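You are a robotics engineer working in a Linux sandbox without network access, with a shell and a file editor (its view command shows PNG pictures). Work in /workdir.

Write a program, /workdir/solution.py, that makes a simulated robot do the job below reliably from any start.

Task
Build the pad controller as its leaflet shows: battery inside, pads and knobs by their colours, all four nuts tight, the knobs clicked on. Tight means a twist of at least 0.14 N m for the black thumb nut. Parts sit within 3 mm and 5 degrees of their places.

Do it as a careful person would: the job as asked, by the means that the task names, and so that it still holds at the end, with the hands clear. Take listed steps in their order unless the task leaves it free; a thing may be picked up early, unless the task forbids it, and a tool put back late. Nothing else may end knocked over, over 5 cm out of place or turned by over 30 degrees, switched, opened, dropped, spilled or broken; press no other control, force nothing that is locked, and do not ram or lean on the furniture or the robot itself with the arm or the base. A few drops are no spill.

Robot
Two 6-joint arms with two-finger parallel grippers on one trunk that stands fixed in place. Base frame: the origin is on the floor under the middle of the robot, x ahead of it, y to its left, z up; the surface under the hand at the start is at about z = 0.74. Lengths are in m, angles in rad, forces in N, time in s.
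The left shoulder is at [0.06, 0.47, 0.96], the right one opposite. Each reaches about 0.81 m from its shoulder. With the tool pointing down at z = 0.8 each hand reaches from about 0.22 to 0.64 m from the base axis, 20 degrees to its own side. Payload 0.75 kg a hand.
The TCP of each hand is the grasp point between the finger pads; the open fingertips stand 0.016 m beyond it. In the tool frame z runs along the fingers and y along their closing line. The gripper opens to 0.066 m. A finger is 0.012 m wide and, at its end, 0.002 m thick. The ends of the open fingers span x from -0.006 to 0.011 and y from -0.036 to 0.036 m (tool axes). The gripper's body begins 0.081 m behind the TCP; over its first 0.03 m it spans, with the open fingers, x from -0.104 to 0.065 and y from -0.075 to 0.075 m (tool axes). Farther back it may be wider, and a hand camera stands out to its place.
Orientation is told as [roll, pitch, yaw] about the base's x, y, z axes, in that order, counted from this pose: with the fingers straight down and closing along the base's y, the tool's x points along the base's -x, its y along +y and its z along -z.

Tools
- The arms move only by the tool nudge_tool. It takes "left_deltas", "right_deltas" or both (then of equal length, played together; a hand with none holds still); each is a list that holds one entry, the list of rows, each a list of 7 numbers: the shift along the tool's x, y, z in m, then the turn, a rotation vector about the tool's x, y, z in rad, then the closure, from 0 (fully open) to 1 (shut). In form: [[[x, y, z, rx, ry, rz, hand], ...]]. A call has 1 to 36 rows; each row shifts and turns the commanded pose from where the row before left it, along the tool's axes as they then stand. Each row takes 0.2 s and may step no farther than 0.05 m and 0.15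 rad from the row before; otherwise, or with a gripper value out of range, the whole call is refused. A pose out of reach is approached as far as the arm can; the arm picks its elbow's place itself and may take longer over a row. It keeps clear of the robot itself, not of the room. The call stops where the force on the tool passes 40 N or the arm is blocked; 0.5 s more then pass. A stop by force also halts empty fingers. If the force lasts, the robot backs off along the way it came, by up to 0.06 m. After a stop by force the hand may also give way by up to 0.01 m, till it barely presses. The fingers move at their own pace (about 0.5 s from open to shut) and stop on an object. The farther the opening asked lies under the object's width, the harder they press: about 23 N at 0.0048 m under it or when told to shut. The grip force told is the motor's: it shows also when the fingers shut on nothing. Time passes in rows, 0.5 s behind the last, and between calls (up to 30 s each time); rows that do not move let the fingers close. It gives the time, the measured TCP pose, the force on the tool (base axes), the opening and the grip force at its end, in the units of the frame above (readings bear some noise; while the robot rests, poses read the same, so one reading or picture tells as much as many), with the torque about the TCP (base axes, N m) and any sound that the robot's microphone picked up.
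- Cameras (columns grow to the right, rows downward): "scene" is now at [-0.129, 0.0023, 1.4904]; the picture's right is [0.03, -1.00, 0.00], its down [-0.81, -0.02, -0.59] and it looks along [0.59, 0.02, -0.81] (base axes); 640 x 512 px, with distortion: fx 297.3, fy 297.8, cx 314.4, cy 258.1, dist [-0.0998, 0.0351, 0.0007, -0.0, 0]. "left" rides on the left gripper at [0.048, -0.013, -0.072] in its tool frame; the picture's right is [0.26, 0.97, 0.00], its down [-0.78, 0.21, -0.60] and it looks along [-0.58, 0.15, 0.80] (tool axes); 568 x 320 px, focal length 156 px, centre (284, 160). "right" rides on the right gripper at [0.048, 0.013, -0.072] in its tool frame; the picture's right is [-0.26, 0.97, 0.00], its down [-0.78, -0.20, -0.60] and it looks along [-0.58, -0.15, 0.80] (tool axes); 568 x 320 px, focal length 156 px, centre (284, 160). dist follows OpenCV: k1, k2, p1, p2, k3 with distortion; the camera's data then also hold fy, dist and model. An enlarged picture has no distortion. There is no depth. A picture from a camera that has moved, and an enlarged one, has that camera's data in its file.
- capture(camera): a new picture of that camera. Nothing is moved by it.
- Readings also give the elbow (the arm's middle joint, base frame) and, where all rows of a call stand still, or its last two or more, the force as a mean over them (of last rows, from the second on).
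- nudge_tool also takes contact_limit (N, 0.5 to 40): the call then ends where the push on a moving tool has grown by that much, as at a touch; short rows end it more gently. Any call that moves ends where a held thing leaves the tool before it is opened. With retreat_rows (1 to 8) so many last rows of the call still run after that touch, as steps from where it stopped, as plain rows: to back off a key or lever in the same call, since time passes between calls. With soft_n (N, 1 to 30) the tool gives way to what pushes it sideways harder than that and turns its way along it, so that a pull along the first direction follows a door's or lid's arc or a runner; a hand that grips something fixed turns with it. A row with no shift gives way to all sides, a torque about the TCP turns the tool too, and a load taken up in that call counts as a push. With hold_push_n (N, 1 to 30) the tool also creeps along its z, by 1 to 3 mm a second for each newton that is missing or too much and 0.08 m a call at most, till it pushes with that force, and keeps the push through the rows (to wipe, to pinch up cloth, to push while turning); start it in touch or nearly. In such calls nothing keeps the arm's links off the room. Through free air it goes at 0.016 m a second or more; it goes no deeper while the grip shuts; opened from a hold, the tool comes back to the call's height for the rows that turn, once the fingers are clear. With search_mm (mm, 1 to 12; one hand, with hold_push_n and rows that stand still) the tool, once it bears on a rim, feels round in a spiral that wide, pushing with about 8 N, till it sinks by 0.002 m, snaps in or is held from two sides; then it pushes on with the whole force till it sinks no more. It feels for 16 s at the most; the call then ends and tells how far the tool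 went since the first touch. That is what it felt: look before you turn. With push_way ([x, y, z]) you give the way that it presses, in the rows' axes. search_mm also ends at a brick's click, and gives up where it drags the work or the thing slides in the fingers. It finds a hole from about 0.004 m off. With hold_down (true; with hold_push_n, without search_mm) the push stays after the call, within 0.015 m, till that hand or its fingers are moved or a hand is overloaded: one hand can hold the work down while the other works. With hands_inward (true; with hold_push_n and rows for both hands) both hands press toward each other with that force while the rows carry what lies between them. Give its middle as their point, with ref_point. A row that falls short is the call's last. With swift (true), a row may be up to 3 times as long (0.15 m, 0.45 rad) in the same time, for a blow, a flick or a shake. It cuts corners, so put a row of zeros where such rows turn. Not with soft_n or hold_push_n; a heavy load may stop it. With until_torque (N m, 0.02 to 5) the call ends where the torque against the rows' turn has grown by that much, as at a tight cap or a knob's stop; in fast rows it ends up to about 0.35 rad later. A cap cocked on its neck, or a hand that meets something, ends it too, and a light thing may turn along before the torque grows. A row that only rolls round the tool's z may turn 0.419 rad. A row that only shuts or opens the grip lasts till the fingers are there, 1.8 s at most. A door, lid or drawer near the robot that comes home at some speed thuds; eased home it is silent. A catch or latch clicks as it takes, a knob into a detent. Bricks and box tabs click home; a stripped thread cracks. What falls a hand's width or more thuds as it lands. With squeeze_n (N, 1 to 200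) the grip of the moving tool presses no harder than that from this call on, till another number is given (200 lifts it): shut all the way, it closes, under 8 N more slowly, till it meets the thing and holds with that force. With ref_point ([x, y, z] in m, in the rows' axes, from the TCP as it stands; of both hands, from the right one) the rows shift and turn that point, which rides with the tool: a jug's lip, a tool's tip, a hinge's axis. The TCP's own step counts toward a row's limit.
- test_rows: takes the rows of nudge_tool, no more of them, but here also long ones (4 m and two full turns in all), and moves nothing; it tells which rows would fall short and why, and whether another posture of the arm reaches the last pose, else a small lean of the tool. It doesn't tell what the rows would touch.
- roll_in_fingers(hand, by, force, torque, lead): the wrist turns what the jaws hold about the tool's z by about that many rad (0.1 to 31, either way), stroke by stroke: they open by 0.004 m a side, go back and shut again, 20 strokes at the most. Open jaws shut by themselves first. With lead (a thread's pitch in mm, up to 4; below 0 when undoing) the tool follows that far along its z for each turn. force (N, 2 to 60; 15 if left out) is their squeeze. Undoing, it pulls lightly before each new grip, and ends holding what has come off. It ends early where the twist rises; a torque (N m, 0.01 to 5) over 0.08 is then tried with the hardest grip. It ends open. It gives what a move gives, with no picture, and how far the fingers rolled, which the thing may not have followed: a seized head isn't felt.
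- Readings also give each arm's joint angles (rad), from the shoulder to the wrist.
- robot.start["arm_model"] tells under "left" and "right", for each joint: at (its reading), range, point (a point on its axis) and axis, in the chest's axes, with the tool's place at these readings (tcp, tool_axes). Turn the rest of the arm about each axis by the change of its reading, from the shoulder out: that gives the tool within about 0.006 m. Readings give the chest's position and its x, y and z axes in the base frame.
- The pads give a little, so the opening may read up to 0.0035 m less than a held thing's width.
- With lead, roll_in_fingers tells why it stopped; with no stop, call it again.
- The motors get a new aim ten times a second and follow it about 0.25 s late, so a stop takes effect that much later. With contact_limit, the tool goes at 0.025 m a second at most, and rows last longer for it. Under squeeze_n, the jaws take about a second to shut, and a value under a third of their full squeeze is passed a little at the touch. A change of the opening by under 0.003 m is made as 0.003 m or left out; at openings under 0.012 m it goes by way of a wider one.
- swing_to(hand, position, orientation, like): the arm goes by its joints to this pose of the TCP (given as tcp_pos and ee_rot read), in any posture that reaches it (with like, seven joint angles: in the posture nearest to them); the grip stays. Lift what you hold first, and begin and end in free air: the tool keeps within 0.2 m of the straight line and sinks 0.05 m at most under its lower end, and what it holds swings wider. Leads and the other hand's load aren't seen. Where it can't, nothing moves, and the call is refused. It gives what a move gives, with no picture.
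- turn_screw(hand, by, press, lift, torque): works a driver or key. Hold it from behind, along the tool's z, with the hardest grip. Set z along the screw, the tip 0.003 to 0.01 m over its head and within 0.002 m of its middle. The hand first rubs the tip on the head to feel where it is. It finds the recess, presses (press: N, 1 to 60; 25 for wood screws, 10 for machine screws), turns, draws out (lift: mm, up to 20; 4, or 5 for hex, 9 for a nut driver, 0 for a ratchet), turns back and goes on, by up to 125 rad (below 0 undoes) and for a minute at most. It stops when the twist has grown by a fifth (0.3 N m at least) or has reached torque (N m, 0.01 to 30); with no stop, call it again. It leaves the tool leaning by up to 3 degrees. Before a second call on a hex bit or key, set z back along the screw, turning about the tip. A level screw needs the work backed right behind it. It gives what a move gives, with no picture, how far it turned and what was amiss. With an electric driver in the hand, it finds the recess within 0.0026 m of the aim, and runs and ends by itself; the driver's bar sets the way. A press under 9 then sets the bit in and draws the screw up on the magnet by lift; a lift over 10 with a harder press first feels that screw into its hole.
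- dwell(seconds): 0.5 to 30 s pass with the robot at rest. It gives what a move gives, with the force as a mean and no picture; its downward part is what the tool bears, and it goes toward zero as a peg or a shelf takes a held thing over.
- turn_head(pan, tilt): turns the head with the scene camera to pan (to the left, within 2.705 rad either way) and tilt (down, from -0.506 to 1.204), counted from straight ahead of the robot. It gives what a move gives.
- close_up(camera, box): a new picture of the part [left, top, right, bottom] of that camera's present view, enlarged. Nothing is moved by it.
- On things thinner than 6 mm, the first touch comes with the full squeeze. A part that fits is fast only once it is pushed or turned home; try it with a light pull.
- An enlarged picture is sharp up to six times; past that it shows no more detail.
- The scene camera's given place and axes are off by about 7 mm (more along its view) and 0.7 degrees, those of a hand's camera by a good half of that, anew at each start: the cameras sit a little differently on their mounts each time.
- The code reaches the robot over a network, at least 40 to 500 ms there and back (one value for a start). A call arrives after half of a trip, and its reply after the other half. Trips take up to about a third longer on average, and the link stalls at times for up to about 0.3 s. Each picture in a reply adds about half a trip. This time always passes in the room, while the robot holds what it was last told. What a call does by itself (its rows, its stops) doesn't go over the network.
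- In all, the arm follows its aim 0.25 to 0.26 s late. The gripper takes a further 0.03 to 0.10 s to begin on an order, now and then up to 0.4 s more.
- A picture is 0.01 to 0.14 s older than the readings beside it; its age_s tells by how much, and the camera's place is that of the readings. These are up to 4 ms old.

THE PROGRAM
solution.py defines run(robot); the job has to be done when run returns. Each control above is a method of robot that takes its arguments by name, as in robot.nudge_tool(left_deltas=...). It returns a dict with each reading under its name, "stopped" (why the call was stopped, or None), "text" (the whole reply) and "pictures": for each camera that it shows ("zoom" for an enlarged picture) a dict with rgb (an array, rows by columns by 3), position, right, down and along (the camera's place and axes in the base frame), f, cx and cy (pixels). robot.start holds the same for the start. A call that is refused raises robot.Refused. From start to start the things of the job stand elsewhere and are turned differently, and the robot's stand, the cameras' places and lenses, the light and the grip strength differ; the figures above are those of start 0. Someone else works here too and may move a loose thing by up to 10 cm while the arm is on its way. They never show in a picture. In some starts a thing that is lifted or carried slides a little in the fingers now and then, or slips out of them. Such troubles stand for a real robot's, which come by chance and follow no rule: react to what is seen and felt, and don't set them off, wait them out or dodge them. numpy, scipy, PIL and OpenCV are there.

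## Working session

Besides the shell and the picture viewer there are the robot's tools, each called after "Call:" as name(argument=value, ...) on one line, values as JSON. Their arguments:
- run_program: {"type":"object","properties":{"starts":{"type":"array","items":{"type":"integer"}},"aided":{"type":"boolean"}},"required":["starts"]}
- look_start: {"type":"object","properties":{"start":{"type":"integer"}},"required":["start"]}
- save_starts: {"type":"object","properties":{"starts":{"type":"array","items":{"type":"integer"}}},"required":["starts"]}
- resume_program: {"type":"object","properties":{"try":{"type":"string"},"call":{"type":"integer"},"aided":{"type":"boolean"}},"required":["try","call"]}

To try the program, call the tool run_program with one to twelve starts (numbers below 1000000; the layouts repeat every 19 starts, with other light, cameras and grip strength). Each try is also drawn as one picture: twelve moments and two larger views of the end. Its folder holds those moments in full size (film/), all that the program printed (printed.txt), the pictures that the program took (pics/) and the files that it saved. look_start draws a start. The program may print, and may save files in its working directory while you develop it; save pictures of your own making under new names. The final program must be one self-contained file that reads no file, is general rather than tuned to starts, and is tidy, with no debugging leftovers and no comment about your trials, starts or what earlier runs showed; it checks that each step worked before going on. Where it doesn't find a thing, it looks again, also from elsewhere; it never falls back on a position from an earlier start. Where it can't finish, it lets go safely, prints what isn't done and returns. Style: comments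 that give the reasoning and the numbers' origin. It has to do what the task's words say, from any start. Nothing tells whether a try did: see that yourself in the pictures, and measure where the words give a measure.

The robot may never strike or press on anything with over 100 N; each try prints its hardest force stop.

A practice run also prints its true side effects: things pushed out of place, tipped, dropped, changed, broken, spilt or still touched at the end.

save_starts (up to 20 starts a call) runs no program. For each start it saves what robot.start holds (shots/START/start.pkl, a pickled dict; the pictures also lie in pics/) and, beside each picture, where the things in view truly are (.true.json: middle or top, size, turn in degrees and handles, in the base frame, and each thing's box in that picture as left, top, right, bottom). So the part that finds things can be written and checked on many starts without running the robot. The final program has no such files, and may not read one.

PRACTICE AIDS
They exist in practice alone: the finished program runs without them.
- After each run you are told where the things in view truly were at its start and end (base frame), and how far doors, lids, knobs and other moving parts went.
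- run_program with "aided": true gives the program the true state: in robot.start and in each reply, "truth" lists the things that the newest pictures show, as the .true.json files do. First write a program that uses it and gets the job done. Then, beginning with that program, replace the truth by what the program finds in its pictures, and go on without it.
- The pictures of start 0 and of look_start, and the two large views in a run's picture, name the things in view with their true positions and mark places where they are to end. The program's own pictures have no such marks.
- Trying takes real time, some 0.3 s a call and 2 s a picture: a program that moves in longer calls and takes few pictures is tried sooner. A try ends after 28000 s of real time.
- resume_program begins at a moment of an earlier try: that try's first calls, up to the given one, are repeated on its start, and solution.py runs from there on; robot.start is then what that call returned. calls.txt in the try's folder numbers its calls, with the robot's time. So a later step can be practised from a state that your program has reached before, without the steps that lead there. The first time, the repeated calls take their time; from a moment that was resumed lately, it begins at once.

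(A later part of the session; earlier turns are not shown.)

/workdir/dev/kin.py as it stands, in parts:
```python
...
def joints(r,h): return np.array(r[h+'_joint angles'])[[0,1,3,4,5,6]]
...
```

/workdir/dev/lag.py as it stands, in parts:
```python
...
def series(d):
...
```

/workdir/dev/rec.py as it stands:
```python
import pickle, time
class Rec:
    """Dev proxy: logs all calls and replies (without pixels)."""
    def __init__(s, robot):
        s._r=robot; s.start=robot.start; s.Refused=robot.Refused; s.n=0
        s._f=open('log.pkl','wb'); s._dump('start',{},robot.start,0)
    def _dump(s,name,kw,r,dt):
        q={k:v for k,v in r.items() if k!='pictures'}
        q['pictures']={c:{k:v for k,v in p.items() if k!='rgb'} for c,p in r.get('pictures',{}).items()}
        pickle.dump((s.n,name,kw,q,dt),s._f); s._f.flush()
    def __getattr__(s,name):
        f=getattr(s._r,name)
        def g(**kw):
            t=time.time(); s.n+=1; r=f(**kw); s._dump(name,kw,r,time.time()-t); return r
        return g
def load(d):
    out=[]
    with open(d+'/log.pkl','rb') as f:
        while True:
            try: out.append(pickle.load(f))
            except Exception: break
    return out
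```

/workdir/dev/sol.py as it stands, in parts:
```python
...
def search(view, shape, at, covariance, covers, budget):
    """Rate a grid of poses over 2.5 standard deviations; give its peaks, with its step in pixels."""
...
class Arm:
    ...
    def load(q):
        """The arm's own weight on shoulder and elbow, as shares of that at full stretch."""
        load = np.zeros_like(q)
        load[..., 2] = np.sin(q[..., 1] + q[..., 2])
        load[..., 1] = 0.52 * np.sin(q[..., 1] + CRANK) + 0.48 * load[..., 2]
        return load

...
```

```bash
cd /workdir; cat dev/lag.py; cat dev/dry.py; python dev/lag.py runs/027_start8 right 214 230 2>&1 | tail -20 | cut -c1-200
```

```text
import sys,glob; sys.path.insert(0,'dev')
from rec import load
from sol import *
np.set_printoptions(precision=1,suppress=True,linewidth=200)
class A(Arm):
    def __init__(s,side): s.side=side; s.shoulder=SHOULDERS[side]; s.sign=1 if side=='right' else -1; s.snaps=0
def series(d):
    import pickle
    st=pickle.load(open(f'/workdir/shots/{int(d.split("start")[1])}/start.pkl','rb'))
    arms={s:A(s) for s in SHOULDERS}; cmd={}
    for s,a in arms.items(): a.read(st); cmd[s]=a.forward(a.joints)
    for n,name,kw,q,_ in load(d):
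        if name!='nudge_tool': continue
        s=list(kw)[0].split('_')[0]; a=arms[s]; R=np.array(kw[s+'_deltas'][0]); q0=a.joints; c0=a.backward(cmd[s])
        if n<6 and not hasattr(a,'lean'): a.lean=np.zeros(6); cmd[s]=a.command_for(a.joints)
        for r in R: last=cmd[s]; cmd[s]=moved(cmd[s],r[:6])
        a.read(q)
        if q['stopped']: cmd[s]=a.forward(a.joints); continue
        yield n,s,a,q0,c0,a.backward(cmd[s]),R,q
if __name__=='__main__':
  for d in sorted(glob.glob('runs/022_*')):
    out=[]
    for n,s,a,q0,c0,c,R,q in series(d):
        if R[0,6]==1 and len(R)==2 and c[1]-c0[1]<-0.02 and a.gap>0.001 and a.load(a.joints)[1]>0.8:
            out.append(f"{s[0]} gap{a.gap*1e3:.0f} load{a.load(a.joints)[1]:.2f} cmd{(c[1]-c0[1])*1e3:.0f} got{(a.joints[1]-q0[1])*1e3:.0f} lag{(a.joints[1]-c[1])*1e3:.0f}/{(a.joints[2]-c[2])*1e3:.0f}")
    print(d[-6:],' | '.join(out[:9]))
"""dry.py [-v] [-p] rundir...: play the planner from the first saved state without a robot"""
import sys,glob,io,time; sys.path.insert(0,'/workdir/dev')
import soldev as S
from soldev import *
S._D.txt=io.StringIO(); S._D.robot=None
from tools import sheet
def picture(job,extra=()):
    b=job.bench; im=np.zeros((*PLAN_SIZE,3),'u1'); im[b.ground]=(90,90,90); im[b.clutter]=(0,60,120)
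    for p in b.parts: cv2.fillConvexPoly(im,cv2.convexHull(np.array(cells(p.corners))[::-1].T.astype('i4').copy()),tuple(map(int,COLOURS[p.kind.colour][::-1])))
    for k,at in extra: cv2.polylines(im,[np.array(cells(apply(at,k.corners[:4])))[::-1].T.astype('i4').copy()],True,(255,255,0) if k is CASE else (255,0,255))
    return im[::-1,::-1][20:460,60:780].copy()
def dry(d,verbose=False,state=0):
    job=S._restore(sorted(glob.glob(d+'/state_*.pkl'))[state]); b=job.bench; log=[]; puts=[]; im0=S._restore(sorted(glob.glob(d+'/state_*.pkl'))[state])
    def pick(part,move):
        part.at=move.start; job.load=part; q=move.arm.joints_for(part.at@move.grip.tool)
        log.append(f"{part.kind.name[:4]}:{move.arm.side[0]}{move.cost:.1f}/{move.grip.lean/DEG:.0f}"+(f'/L{move.arm.load(q)[1]:.2f}' if part.kind.large else ''))
    def set_down(arm,at,*a): job.load.at=at; puts.append((job.load.kind,at)); log[-1]+='>'+(f'({at[0,3]*1e3:.0f},{at[1,3]*1e3:.0f},{yaw_of(at)/DEG:.0f})' if job.load.kind.large else ''); job.load=None
    def mount(arm,slot,at): b.loose.remove(job.load); b.fill(slot,at); job.load=None
    job.pick,job.set_down,job.mount=pick,set_down,mount
    for n in 'approach sight look_round tighten click hunt inspect'.split(): setattr(job,n,lambda *a:None)
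    t=time.process_time()
    for slot in b.slots:
        try: S._step(job)
        except Trouble as e:
            log.append(f'[{e}]')
            if 'to be seen' not in str(e): break
            b.fill(slot,slot.at); slot.done=True
    n=sum(x[0]!='[' for x in log)
    print(d.split('start')[1],f'{n} moves {time.process_time()-t:.0f}s:',' '.join(x for x in log if verbose or '/L' in x or x[0]=='[' or float(x.split(':')[1][1:].split('/')[0])>3.5))
    im=picture(im0,puts); cv2.putText(im,d.split('start')[1],(5,25),0,.8,(0,255,255),2); return im
if __name__=='__main__':
    ims=[dry(d,'-v' in sys.argv) for d in sys.argv[1:] if d[0]!='-']
    sheet(ims,min(3,len(ims)),w=520 if len(ims)>2 else 660)
    import resource; print('peak MB',resource.getrusage(0).ru_maxrss//1024)
start1 r gap24 load0.91 cmd-68 got-34 lag39/23 | r gap14 load0.86 cmd-68 got-35 lag41/17 | r gap24 load0.89 cmd-68 got-38 lag39/22 | l gap14 load0.90 cmd-69 got-39 lag42/5 | r gap18 load0.80 cmd-68 go
start2 l gap24 load0.86 cmd-68 got-32 lag40/23 | r gap25 load0.88 cmd-68 got-35 lag45/13 | r gap24 load0.88 cmd-70 got-32 lag50/7 | r gap20 load0.82 cmd-69 got-43 lag34/20 | l gap3 load0.96 cmd-65 got
start3 l gap24 load0.87 cmd-68 got-42 lag42/5 | l gap3 load0.94 cmd-66 got-17 lag54/30 | l gap3 load0.94 cmd-64 got-19 lag47/-2 | l gap3 load0.94 cmd-64 got-20 lag48/3 | l gap3 load0.94 cmd-65 got-23 
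start4 r gap14 load0.85 cmd-69 got-40 lag44/6
start5 r gap14 load0.80 cmd-69 got-42 lag43/17 | r gap20 load0.88 cmd-69 got-29 lag48/13 | r gap20 load0.88 cmd-68 got-48 lag32/36 | r gap14 load0.90 cmd-68 got-34 lag40/28 | l gap3 load0.91 cmd-67 go
start6 r gap24 load0.87 cmd-68 got-29 lag49/6 | r gap20 load0.84 cmd-68 got-32 lag46/16 | r gap25 load0.93 cmd-67 got-40 lag39/20 | l gap3 load0.92 cmd-68 got-18 lag55/28 | r gap24 load0.80 cmd-68 got
start7 l gap24 load0.91 cmd-67 got-34 lag48/11 | l gap24 load0.89 cmd-68 got-36 lag43/16 | l gap24 load0.82 cmd-69 got-36 lag46/9 | r gap25 load0.86 cmd-69 got-31 lag49/12 | r gap3 load0.91 cmd-67 got
start8 r gap24 load0.89 cmd-68 got-26 lag55/-3 | l gap25 load0.86 cmd-69 got-39 lag45/6 | r gap25 load0.88 cmd-68 got-36 lag47/4 | l gap24 load0.86 cmd-68 got-40 lag45/9 | r gap14 load0.86 cmd-68 got-
start9 r gap19 load0.89 cmd-68 got-34 lag39/24 | r gap19 load0.89 cmd-67 got-36 lag40/24 | r gap20 load0.90 cmd-67 got-35 lag40/25 | r gap14 load0.86 cmd-68 got-44 lag34/25 | l gap3 load0.95 cmd-67 go
```

```bash
cd /workdir; cat > /tmp/q.py <<'E'
import sys; sys.path.insert(0,'/workdir/dev')
from lag import *
for d,lo,hi in (('8',216,230),('4',197,204),('4',226,233),('3',216,222)):
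    print('start',d)
    for n,s,a,q0,c0,c,R,q in series('runs/027_start'+d):
        if lo<=n<=hi: print(n,s[0],len(R),f'load {a.load(a.joints)[1]:.2f}','q',a.joints.round(2).tolist(),'lag',(a.joints-c)*1e3,'F',a.force,'z',round(q[s+'_tcp_pos'][2]*1e3), 't',q['time'])
E
python /tmp/q.py; python dev/dry.py runs/027_start{3,4,8,12} | cut -c1-300
```

```text
start 8
216 r 1 load 0.89 q [0.53, 0.92, 1.14, -0.21, 0.66, -2.71] lag [-7.1  3.5 -1.8 -1.5  6.8 13. ] F [ 0.4 -1.1  8.9] z 775 t 287.6
217 r 2 load 0.89 q [0.53, 0.9, 1.15, -0.2, 0.69, -2.72] lag [ -2.3  54.1  15.8 -10.   -7.1  23.5] F [ 6.   3.3 -6.9] z 779 t 288.5
218 r 2 load 0.89 q [0.53, 0.88, 1.15, -0.19, 0.7, -2.76] lag [ 4.6 59.6 24.1 -7.7 -5.2 -8.5] F [ 3.4  2.7 -7.5] z 792 t 289.5
221 r 3 load 0.90 q [0.53, 0.81, 1.04, -0.15, 0.99, -2.84] lag [-0.2 44.2  0.6 -0.   9.6 -2. ] F [ 1.4  0.2 -8.4] z 851 t 292.6
222 r 8 load 0.89 q [0.5, 0.88, 1.15, -0.07, 0.66, -2.86] lag [ -4.    1.6  -9.9   8.7  19.1 -23.3] F [ 0.3  0.  -2. ] z 792 t 294.8
224 r 3 load 0.89 q [0.5, 0.87, 1.14, -0.06, 0.71, -2.86] lag [ -4.1  76.8   4.2   3.1   7.7 -11.5] F [  8.9   5.  -13.6] z 795 t 296.3
226 r 3 load 0.90 q [0.5, 0.83, 1.09, -0.05, 0.88, -2.87] lag [-0.6 39.4  5.3 -0.9 -0.7 -7. ] F [ 3.5  2.6 -8.3] z 830 t 298.9
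227 r 36 load 0.90 q [0.37, 0.76, 0.94, 0.06, 1.94, 0.32] lag [  2.   19.3  15.3  14.2 -25.1 -18.9] F [ 8.6  3.7 -4.9] z 920 t 306.8
228 r 7 load 0.90 q [0.37, 0.92, 1.07, 0.06, 1.67, 0.37] lag [  1.4 -11.6   9.1  16.4 -18.3  -9.6] F [ 1.4 -0.1 -2.9] z 798 t 308.8
230 r 1 load 0.91 q [0.39, 0.96, 1.05, -0.0, 1.68, 0.39] lag [  0.3  -7.2  15.1  18.4 -23.7 -14. ] F [-8.5 -2.5 -2.5] z 787 t 310.0
start 4
197 r 1 load 0.88 q [0.51, 0.89, 1.2, -0.37, 0.68, -2.35] lag [ -6.8  -0.7   3.2  -8.4 -11.8  17.1] F [3.2 1.4 9.7] z 775 t 285.6
198 r 2 load 0.87 q [0.52, 0.87, 1.21, -0.34, 0.73, -2.38] lag [-2.3 47.1 14.6 -0.5 -1.  14.2] F [ 8.3  5.4 -7. ] z 779 t 286.8
199 r 2 load 0.87 q [0.52, 0.85, 1.21, -0.35, 0.74, -2.42] lag [  2.4  57.4  26.3   1.8   4.3 -19.8] F [ 0.2  1.6 -8.2] z 790 t 287.9
201 r 36 load 0.86 q [0.46, 0.64, 1.06, 0.13, 1.07, 0.45] lag [ 5.8 36.5 17.1 -6.2 -0.2  8.2] F [ 5.   3.1 -4.2] z 942 t 296.3
202 r 28 load 0.88 q [0.43, 0.85, 1.2, 0.48, 0.78, 2.24] lag [ -2.4  20.7  -2.2 -21.2  10.4  -8.8] F [ 0.6 -0.3 -2.7] z 798 t 302.5
204 r 2 load 0.89 q [0.4, 0.9, 1.16, 0.56, 0.86, 2.18] lag [  3.8  14.9  28.6 -16.5 -14.  -12.8] F [-7.2 -2.3 -1.9] z 782 t 303.8
start 4
226 r 1 load 0.81 q [0.99, 0.79, 1.46, -0.76, 1.03, -1.14] lag [-26.9 -16.4 -11.9 -21.2   0.6   6. ] F [ 6.1  0.6 17.4] z 779 t 334.7
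227 r 2 load 0.80 q [1.01, 0.78, 1.48, -0.72, 1.06, -1.16] lag [-7.4 38.8 -0.8 -2.7 -7.  19.8] F [ 6.5  5.9 -5.1] z 780 t 335.7
228 r 2 load 0.80 q [1.01, 0.76, 1.47, -0.71, 1.09, -1.23] lag [  4.2  55.4  11.2  17.9   3.2 -20.8] F [ 0.4  0.4 -8.2] z 791 t 336.7
230 r 36 load 0.80 q [0.73, 0.5, 1.25, 0.07, 1.08, 0.57] lag [ 2.5 20.3 15.4 -0.6  9.6 -2.1] F [-5.6 -4.9 -4.7] z 955 t 344.8
231 r 27 load 0.89 q [0.56, 0.92, 1.13, 0.74, 0.91, 1.72] lag [ -0.7  31.  -21.  -30.1  14.3   6.7] F [ 0.8  0.  -2.3] z 798 t 350.9
233 r 2 load 0.89 q [0.56, 0.93, 1.16, 0.77, 0.89, 1.7] lag [ -3.8  22.4  -1.4 -18.7  -0.1 -16.8] F [-0.9 -1.  -3. ] z 786 t 352.3
start 3
216 l 1 load 0.87 q [0.46, 0.86, 1.24, -0.21, 0.74, 0.4] lag [-0.3 13.9 -1.7  1.8  4.5 -2.7] F [ 1.2 -1.4  6.6] z 775 t 341.6
217 l 2 load 0.87 q [0.46, 0.83, 1.24, -0.2, 0.78, 0.38] lag [ 2.  60.6 13.1 -1.4  4.1 -7.9] F [ 1.9 -1.  -7.3] z 785 t 342.9
218 l 2 load 0.87 q [0.46, 0.8, 1.24, -0.2, 0.79, 0.38] lag [  3.4  59.1  15.5  -0.3   5.1 -17.6] F [ 3.7 -1.5 -7.9] z 804 t 344.2
220 l 24 load 0.87 q [0.38, 0.82, 1.23, 0.39, 1.11, -1.47] lag [  0.5  10.9  13.8 -11.5  -9.8 -12.4] F [-0.3  0.1 -2.9] z 792 t 350.7
222 l 2 load 0.88 q [0.38, 0.87, 1.19, 0.4, 1.16, -1.47] lag [  4.9  20.1  12.6 -12.6  -4.5 -10.5] F [-6.4  3.  -3.1] z 778 t 352.9
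3 29 moves 6s: case:l4.9/-20/L0.87>(425,185,180) case:l0.5/-10/L0.68>(380,-60,90) boar:l1.0/-10/L0.92 [no yellow pad is to be seen] plat:r3.3/-28/L0.97
4 31 moves 7s: case:r8.7/28/L0.88>(500,-90,-30) case:r3.0/36/L0.80>(430,-10,90) boar:l3.5/28/L0.94 plat:r1.8/-10/L0.96 nut:r3.7/-36>
8 29 moves 6s: case:r4.9/28/L0.89>(425,-390,90) case:r0.3/0/L0.60>(385,0,90) boar:l0.6/0/L0.84 [no yellow pad is to be seen] plat:r1.3/0/L0.95
12 25 moves 4s: case:l1.7/28/L0.85>(335,-40,-90) boar:l1.3/-20/L0.48 [no yellow pad is to be seen] [no green pad is to be seen] plat:r0.6/-10/L0.87
peak MB 118
```

View /tmp/a.png

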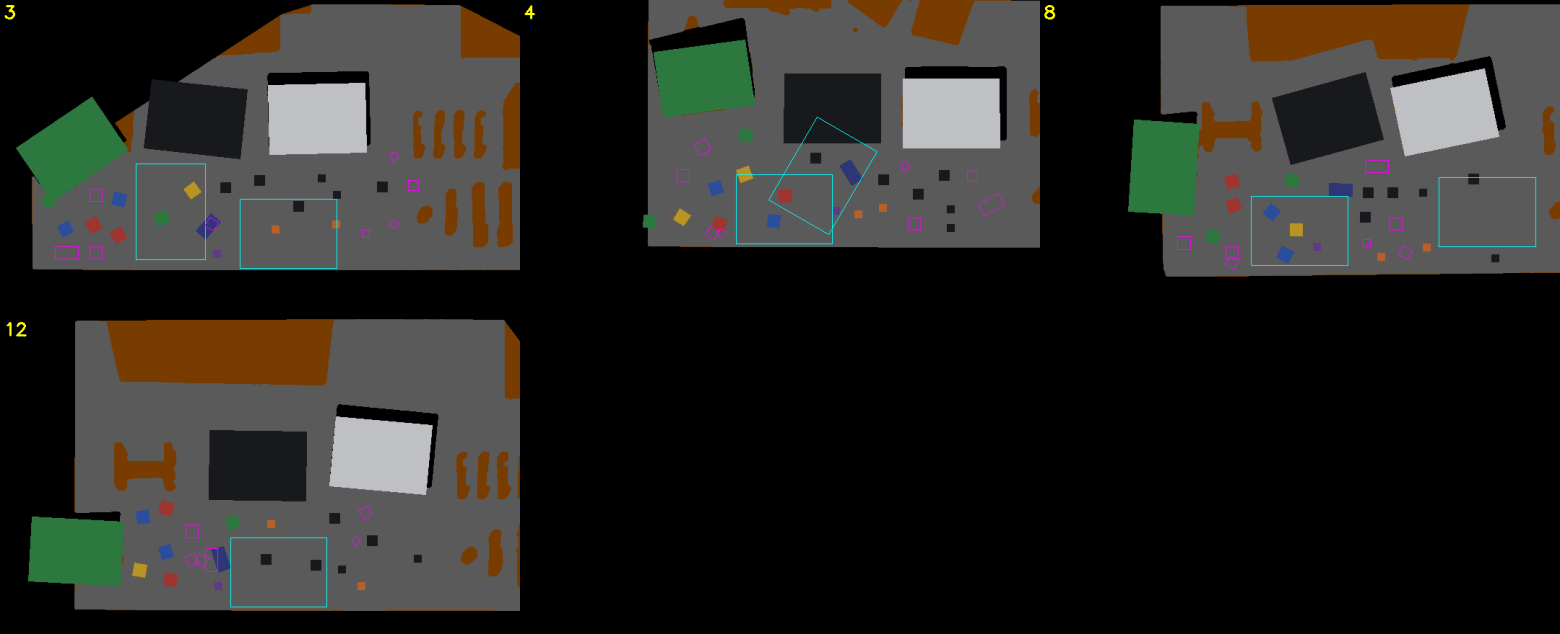

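```bash
cd /workdir; f(){ awk -v a=$2 -v b=$3 '$1>=a && $1<=b' runs/027_start$1/trace.txt | grep -v -E "inspect|fingers_to|find_large|survey" | sed 's/ \+/ /g' | cut -c1-170; echo; }; f 8 1425 1456; f 8 1522 1552; grep -h -E "TROUBLE" runs/027_start{11,13,18}/trace.txt | cut -c1-150
```

```text
1426 1588 settle (328.6 -411.3 22.7 y-90.0 t0.0) 1.20 = 0.36 [2 calls] 
1430 1591 fit#295 sight_load s0.91 L61 d[-0.4 -0.2 -0.6 -0. 0.5 0. ]
1430 1591 sight_load right = None held tip-in-part [1. 0.1 3.4] up-in-tool [-0.2 0.1] gap 13.7 
1430 1591 > mount right slot black knob [-29. 45.] (-29.0 45.0 -700.6 y150.0 t0.0)
1432 1593 fit#296 sight s0.85 L661 d[ 0.2 0. -0.3 0.1 0.1 -0.1]
1432 1593 sight right case(451.4 -394.0 -0.4 y89.9 t0.1) = None (451.4 -393.8 -0.3 y89.9 t0.1) true-est [-9.4 -6.2 -0.3] y89.0 t0 
1433 1593 fit#297 sight_load s0.84 L62 d[ 0.1 -0.1 -0.4 -0.2 0.2 0. ]
1433 1593 fit#297 sight_load s0.87 L56 d[ 0.1 -0.2 -0.5 -0.3 0.3 0. ]
1433 1593 fit#297 sight_load s0.88 L57 d[ 0.2 -0.2 -0.5 -0.3 0.4 -0.8]
1433 1593 sight_load right = None held tip-in-part [1. 0.1 3.4] up-in-tool [-0.3 0.1] gap 13.7 
1437 1597 settle (404.0 -427.0 71.4 y-120.2 t0.3) 0.90 arr(4, 3) = 0.55 [4 calls] 
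1437 1597 > seat right (404.0 -427.0 60.9 y-120.2 t0.3) 3.50
1440 1599 lower right (404.0 -427.0 60.9 y-120.2 t0.3) = 6.76 F[-3.2 0. 12.5] tool(403.9 -427.5 67.7 y-120.2 t0.2) [3 calls] 
1455 1623 TROUBLE mount the black knob doesn't go in
1455 1623 > let_go 
1456 1624 > set_down right (328.6 -407.3 -0.8 y-90.0 t0.0)

1522 1697 settle (355.8 -139.8 23.7 y-180.0 t0.0) 1.20 = 1.07 
1526 1699 fit#314 sight_load s0.97 L51 d[-0.1 -0.1 -0.7 -0.2 -0.4 -0.1]
1526 1699 sight_load right = None held tip-in-part [-0.3 0. 2.1] up-in-tool [0.4 0.1] gap 13.7 
1526 1699 > mount right slot purple knob [ 0. 45.] (0.0 45.0 -700.6 y60.0 t0.0)
1528 1703 fit#315 sight s0.68 L772 d[-0. -0.2 -0.5 0.2 -0. 0.1]
1528 1703 sight right case(451.5 -394.2 -0.5 y89.9 t0.2) = None (451.7 -394.2 -0.5 y90.0 t0.1) true-est [-9.8 -5.8 -0.1] y89.0 t0 
1529 1703 fit#316 sight_load s0.87 L50 d[ 0.3 -0.1 -0.5 -0.2 -0.5 -0. ]
1529 1703 fit#316 sight_load s0.87 L51 d[ 0.3 -0.1 -0.6 -0.3 -0.5 -0.1]
1529 1703 fit#316 sight_load s0.88 L49 d[ 0.5 -0.2 -1.4 0.4 1.4 0.8]
1529 1703 sight_load right = None held tip-in-part [-0.3 0. 2.2] up-in-tool [0.5 0.1] gap 13.7 
1534 1708 settle (403.5 -392.3 70.0 y149.8 t0.4) 0.90 arr(4, 3) = 0.54 [5 calls] 
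1534 1708 > seat right (403.5 -392.3 59.5 y149.8 t0.4) 3.50
1537 1710 lower right (403.5 -392.3 59.5 y149.8 t0.4) = 7.35 F[-3.9 -0.4 15.7] tool(403.1 -391.9 66.8 y149.9 t0.6) [3 calls] 
1552 1734 TROUBLE mount the purple knob doesn't go in
1552 1734 > let_go 

1318   1968   TROUBLE push the left arm stopped in row 3 (left hand): the force on the tool passed its limit at 40 N (the readings are from after the 
1376   1665   TROUBLE click the orange knob didn't click
1165   1594   TROUBLE click the black knob didn't click
```

```bash
cd /workdir; f(){ awk -v a=$2 -v b=$3 '$1>=a && $1<=b' runs/027_start$1/trace.txt | grep -v -E "inspect|fingers_to|find_large|survey|fit#|sight |settle" | sed 's/ \+/ /g' | cut -c1-150; echo; }; f 11 1300 1345; f 13 1345 1410; f 18 1135 1195
```

```text
1305 1950 is_seated left purple knob(301.3 24.4 41.8 y-176.6 t0.3) (301.1 24.4 43.3 y-176.9 t0.2) = True (302.2 24.8 43.1 y-176.9 t0.3) 
1305 1950 > click slot purple knob [ 0. 45.]
1307 1950 gauge left slot purple knob [ 0. 45.] purple knob(301.1 24.4 42.2 y93.1 t0.2) = -0.15 [2 calls] 
1313 1960 lower left (297.2 24.4 65.4 y-176.4 t0.0) = 10.39 F[-2.7 3.5 11.5] tool(296.9 23.6 75.8 y-176.4 t0.2) [3 calls] 
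1314 1962 push 10 = None F[-1.2 1.5 9.6] tool(296.4 25.0 75.8 y-176.3 t0.1) 
1315 1964 push 16 = None F[-0.1 0.1 13.6] tool(296.3 24.9 75.6 y-176.3 t0.2) 
1316 1965 push 21 = None F[ 2.6 -5.1 17.7] tool(296.3 25.4 75.2 y-176.2 t0.4) 
1317 1966 push 25 = None F[ 1.3 -1.2 16.6] tool(296.2 25.4 75.2 y-176.3 t0.6) 
1318 1968 !! nudge_tool stopped in row 3 (left hand): the force on the tool passed its limit at 40 N (the readings are from after the stop); the comma
1318 1968 TROUBLE push the left arm stopped in row 3 (left hand): the force on the tool passed its limit at 40 N (the readings are from after the stop
1318 1968 > let_go 
1320 1972 > look_round 
1327 1981 STEP 17 slot purple knob [ 0. 45.]
1327 1981 > click slot purple knob [ 0. 45.]
1330 1989 gauge left slot purple knob [ 0. 45.] purple knob(301.6 24.0 41.4 y93.2 t0.2) = -0.39 [2 calls] 
1339 2001 lower left (303.2 21.9 66.4 y-62.4 t0.0) = 8.40 F[-2. 2.6 13.2] tool(303.5 21.2 74.8 y-62.2 t0.3) [4 calls] 
1340 2003 push 10 = None F[ 1.8 -4.1 14.3] tool(303.4 21.3 74.8 y-62.2 t0.3) 
1341 2004 push 16 = None F[ 0.6 -1.2 16.2] tool(303.4 21.3 74.8 y-62.2 t0.3) 
1342 2006 push 21 = None F[ 2.3 -3. 19.9] tool(303.4 21.3 74.8 y-62.2 t0.4) 
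1343 2007 push 25 = None F[-0.9 1.9 19.4] tool(303.4 21.4 74.9 y-62.3 t0.6) 
1344 2009 push 29 = None F[-0.6 -0.2 20.2] tool(303.4 21.4 74.8 y-62.1 t0.6) 
1345 2010 push 33 = None F[ 1.9 -2. 27.1] tool(303.5 21.4 74.8 y-62.1 t0.6) 

1347 1635 is_seated right orange knob(307.7 60.1 40.8 y178.1 t0.2) (306.8 59.6 42.0 y178.4 t0.1) = True (307.9 60.6 41.8 y178.4 t0.2) 
1347 1635 > click slot orange knob [58. 45.]
1349 1635 gauge right slot orange knob [58. 45.] orange knob(306.8 59.6 40.8 y88.4 t0.1) = 0.14 [2 calls] 
1353 1640 lower right (303.3 60.7 64.6 y177.5 t0.0) = 13.65 F[ 6.5 12.1 -0.5] tool(304.2 62.1 78.2 y177.4 t0.4) 
1354 1642 push 10 = None F[3.1 7. 7.5] tool(303.2 61.0 73.5 y177.2 t0.2) 
1355 1643 push 16 = None F[ 2.5 5.9 13.7] tool(303.2 60.5 73.5 y177.1 t0.3) 
1356 1644 push 21 = None F[4.4 9.2 6.9] tool(302.7 58.9 73.4 y176.8 t0.3) 
1357 1645 push 25 = None F[3.5 6.9 6.7] tool(302.3 58.3 73.4 y176.6 t0.7) 
1358 1647 push 29 = None F[ 6.3 12. 8.7] tool(301.8 57.1 73.3 y176.5 t1.1) 
1359 1648 push 33 = None F[ 6.6 12.4 8.9] tool(301.2 55.4 73.1 y176.5 t1.6) 
1360 1649 push 37 = None F[ 6.1 12.2 11.6] tool(301.2 55.1 73.1 y176.5 t2.1) 
1368 1657 gauge right slot orange knob [58. 45.] orange knob(307.3 60.5 39.6 y88.4 t0.7) = 0.72 [2 calls] 
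1371 1658 gauge right slot orange knob [58. 45.] orange knob(307.7 60.7 40.0 y88.5 t0.6) = 7.82 [2 calls] 
1376 1665 holds_fast right slot orange knob [58. 45.] orange knob(307.3 60.5 39.6 y88.4 t0.7) = False [13 calls] 
1376 1665 TROUBLE click the orange knob didn't click
1376 1665 > let_go 
1376 1665 > look_round 
1382 1672 STEP 19 slot orange knob [58. 45.]
1382 1672 > click slot orange knob [58. 45.]
1385 1678 gauge left slot orange knob [58. 45.] orange knob(308.7 61.4 41.3 y88.4 t0.2) = -0.20 [2 calls] 
1391 1684 lower left (311.8 59.4 63.9 y-60.7 t0.0) = 8.59 F[-0.9 1.6 8.9] tool(312.0 57.8 72.5 y-61.0 t0.4) [3 calls] 
1392 1686 push 10 = None F[ 1.3 -2.4 11.8] tool(311.9 57.7 72.4 y-61.3 t0.4) 
1393 1687 push 16 = None F[ 0.8 -0.6 16.8] tool(311.9 57.8 72.4 y-61.3 t0.3) 
1394 1688 push 21 = None F[ 0.7 0.1 17.9] tool(311.9 57.8 72.4 y-61.4 t0.3) 
1395 1690 !! nudge_tool None {'heard': 'snap'}
1395 1690 push 25 = None F[ 3.2 -2.5 21.5] tool(312.2 58.0 71.4 y-61.4 t0.4) 
1398 1693 > look_round 

1135 1557 gauge right slot black knob [-29. 45.] black knob(381.6 23.7 41.5 y-90.8 t0.3) = 0.23 [2 calls] 
1141 1565 lower right (384.8 21.6 65.3 y-30.2 t0.0) = 9.03 F[2.9 5.5 9.8] tool(385.0 23.2 74.3 y-30.0 t0.2) [3 calls] 
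1142 1567 push 10 = None F[-5.7 -9.5 6.3] tool(385.0 23.5 74.4 y-29.7 t0.5) 
1143 1568 push 16 = None F[-3.3 -6.4 11.6] tool(385.0 23.7 74.3 y-29.4 t0.5) 
1144 1570 push 21 = None F[-1.8 -2.6 17.1] tool(384.9 23.4 74.2 y-29.1 t0.7) 
1145 1571 push 25 = None F[-4.5 -5.6 17.1] tool(385.1 23.7 74.2 y-29.1 t0.6) 
1146 1572 push 29 = None F[ 1.1 1.8 21.9] tool(385.6 24.4 73.8 y-29.0 t0.6) 
1147 1574 push 33 = None F[-4.5 -8.3 21.3] tool(385.7 24.6 73.8 y-29.0 t0.8) 
1148 1575 push 37 = None F[ 0.5 2.1 27.9] tool(385.7 24.5 73.7 y-29.0 t0.9) 
1157 1584 gauge right slot black knob [-29. 45.] black knob(381.3 23.6 40.3 y-90.8 t0.5) = 0.76 [2 calls] 
1160 1586 gauge right slot black knob [-29. 45.] black knob(381.3 22.9 41.1 y-91.0 t0.6) = 8.24 [2 calls] 
1165 1594 holds_fast right slot black knob [-29. 45.] black knob(381.3 23.6 40.3 y-90.8 t0.5) = False [14 calls] 
1165 1594 TROUBLE click the black knob didn't click
1165 1594 > let_go 
1165 1594 > look_round 
1171 1598 STEP 16 slot black knob [-29. 45.]
1171 1598 > click slot black knob [-29. 45.]
1174 1606 gauge left slot black knob [-29. 45.] black knob(383.4 23.0 41.5 y-91.0 t0.1) = 0.05 [2 calls] 
1182 1616 lower left (388.2 19.2 66.0 y-53.4 t0.0) = 9.03 F[-2.2 3.9 7.4] tool(387.9 20.3 75.1 y-53.4 t0.1) [3 calls] 
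1183 1617 push 10 = None F[-2.7 3.8 8.6] tool(387.9 21.0 75.0 y-53.5 t0.4) 
1184 1618 push 16 = None F[-1.5 1.6 14.7] tool(387.9 20.9 74.9 y-53.5 t0.6) 
1185 1620 push 21 = None F[-1. 0.6 15.6] tool(387.9 20.9 74.9 y-53.5 t0.7) 
1186 1621 push 25 = None F[-0.7 2.1 19. ] tool(388.1 20.9 74.8 y-53.5 t0.7) 
1187 1623 !! nudge_tool None {'heard': 'snap'}
1187 1623 push 29 = None F[-1.7 0.5 18.5] tool(387.9 20.8 73.9 y-53.5 t0.9) 
1190 1627 STEP 17 slot purple knob [ 0. 45.]
1190 1627 next_move purple knob(451.9 -67.1 -0.0 y0.0 t0.0) (385.4 -6.8 41.1 y-90.9 t0.2) True = move right c0.7 lean0 at[0. 0. 3.5] gy0 ->(385.4 -6.8
1190 1627 > pick purple knob(451.9 -67.1 -0.0 y0.0 t0.0) move right c0.7 lean0 at[0. 0. 3.5] gy0 ->(385.4 -6.8 41.1 y-30.9 t0.2)
```

```bash
cd /workdir; cat > dev/pecks.py <<'E'
"""pecks.py RUN: per start, calls used in each seat (by kind) and where the part went in relative to the aim (tool axes, mm)"""
import re,glob,sys,numpy as np
for d in sorted(glob.glob(f'/workdir/runs/{sys.argv[1]}_start*'),key=lambda d:int(d.split('start')[1])):
    out=[];lows=None
    for l in open(d+'/trace.txt'):
        m=re.search(r'> mount (\w+) slot (?:\w+ )?(\w+) \[',l)
        if m: arm,kind=m[1][0],m[2]
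        if '> seat' in l: lows=[]; continue
        if lows is not None:
            m=re.search(r'lower \w+ \((\S+) (\S+) \S+ y(\S+) .*= (\S+) F.*tool\((\S+) (\S+)',l)
            if m: lows.append([float(x) for x in m.groups()]+[int(l.split()[0])])
            else:
                if len(lows)>1 or 'TROUBLE' in l:
                    a=np.radians(lows[0][2]); v=np.array(lows[-1][4:6])-lows[0][:2]
                    out.append(f"{kind[:4]}{arm}{lows[-1][6]-lows[0][6]}"+('X' if 'TROUBLE' in l else f'({-v@[np.cos(a),np.sin(a)]:.1f},{v@[-np.sin(a),np.cos(a)]:.1f})'))
                else: out.append('.')
                lows=None
    print(d.split('start')[1],' '.join(out))
E
python dev/pecks.py 027
```

```text
3 . . . . . . . . . . . . . . . . knobr7(0.4,0.8) knobl4(-0.4,-0.0) . knobr7(1.0,0.8)
4 battr9(0.9,0.1) . . . padl3(0.2,-0.2) . . . . . . . nutr3(1.1,-0.5) . . nutr3(-0.2,-0.5) . . knobr8(0.5,-0.9) . knobl4(-0.6,0.6)
8 . . . . . . . . . . platr13(0.9,0.1) . . nutr4(-0.0,0.7) nutr3(0.9,0.7) knobr5(2.1,1.0) knobr0X . knobr0X knobr11(1.7,-1.0) . .
10 . . . . . padl7(0.1,0.1) . . . . . . nutr3(0.1,-0.5) . . knobl4(0.0,-0.1) . . knobr8(-0.6,-0.8) knobr9(-0.1,1.2)
11 . . . . . . . . . padl6(0.7,-0.5) . . nutl3(-0.7,-0.8) . . . . knobl4(0.3,-0.1) . .
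12 battl5(-1.1,0.9) . . . . . . padl7(0.4,-0.5) . . . . . . .
13 battl15(0.7,-1.1) . . . . padl3(1.2,-0.3) . . . . . . . . . . . . . .
14 battr8(-0.3,0.5) boarl10(-0.1,-0.4) . . . . . padl7(-0.3,-0.3) . padl11(-0.2,-0.9) . . . .
15 . boarl12(0.1,0.6) . . . padl11(-0.0,0.2) . . . . . . . . nutr3(-0.2,0.7) . . . . knobl6(-0.5,0.1)
16 battl18(-0.0,0.4) . . . . . . . . . . . . . . . knobr7(0.3,1.0) knobr5(1.3,-0.5) knobr11(0.8,-0.8) knobr9(-0.1,-0.2)
17 . . . padl5(-0.2,0.1) . . . . . . platr4(0.1,-0.3) . nutl6(0.4,0.1) . nutr3(-0.5,0.4) knobl5(-1.4,0.7) . knobl6(-0.2,0.9) knobl3(0.2,1.0) .
18 . . . . . . . . . . . . nutr5(1.2,0.2) nutr4(-0.1,0.0) . . knobr6(0.4,-0.3) . knobr5(1.1,-0.8) knobr10(0.7,-2.0)
```

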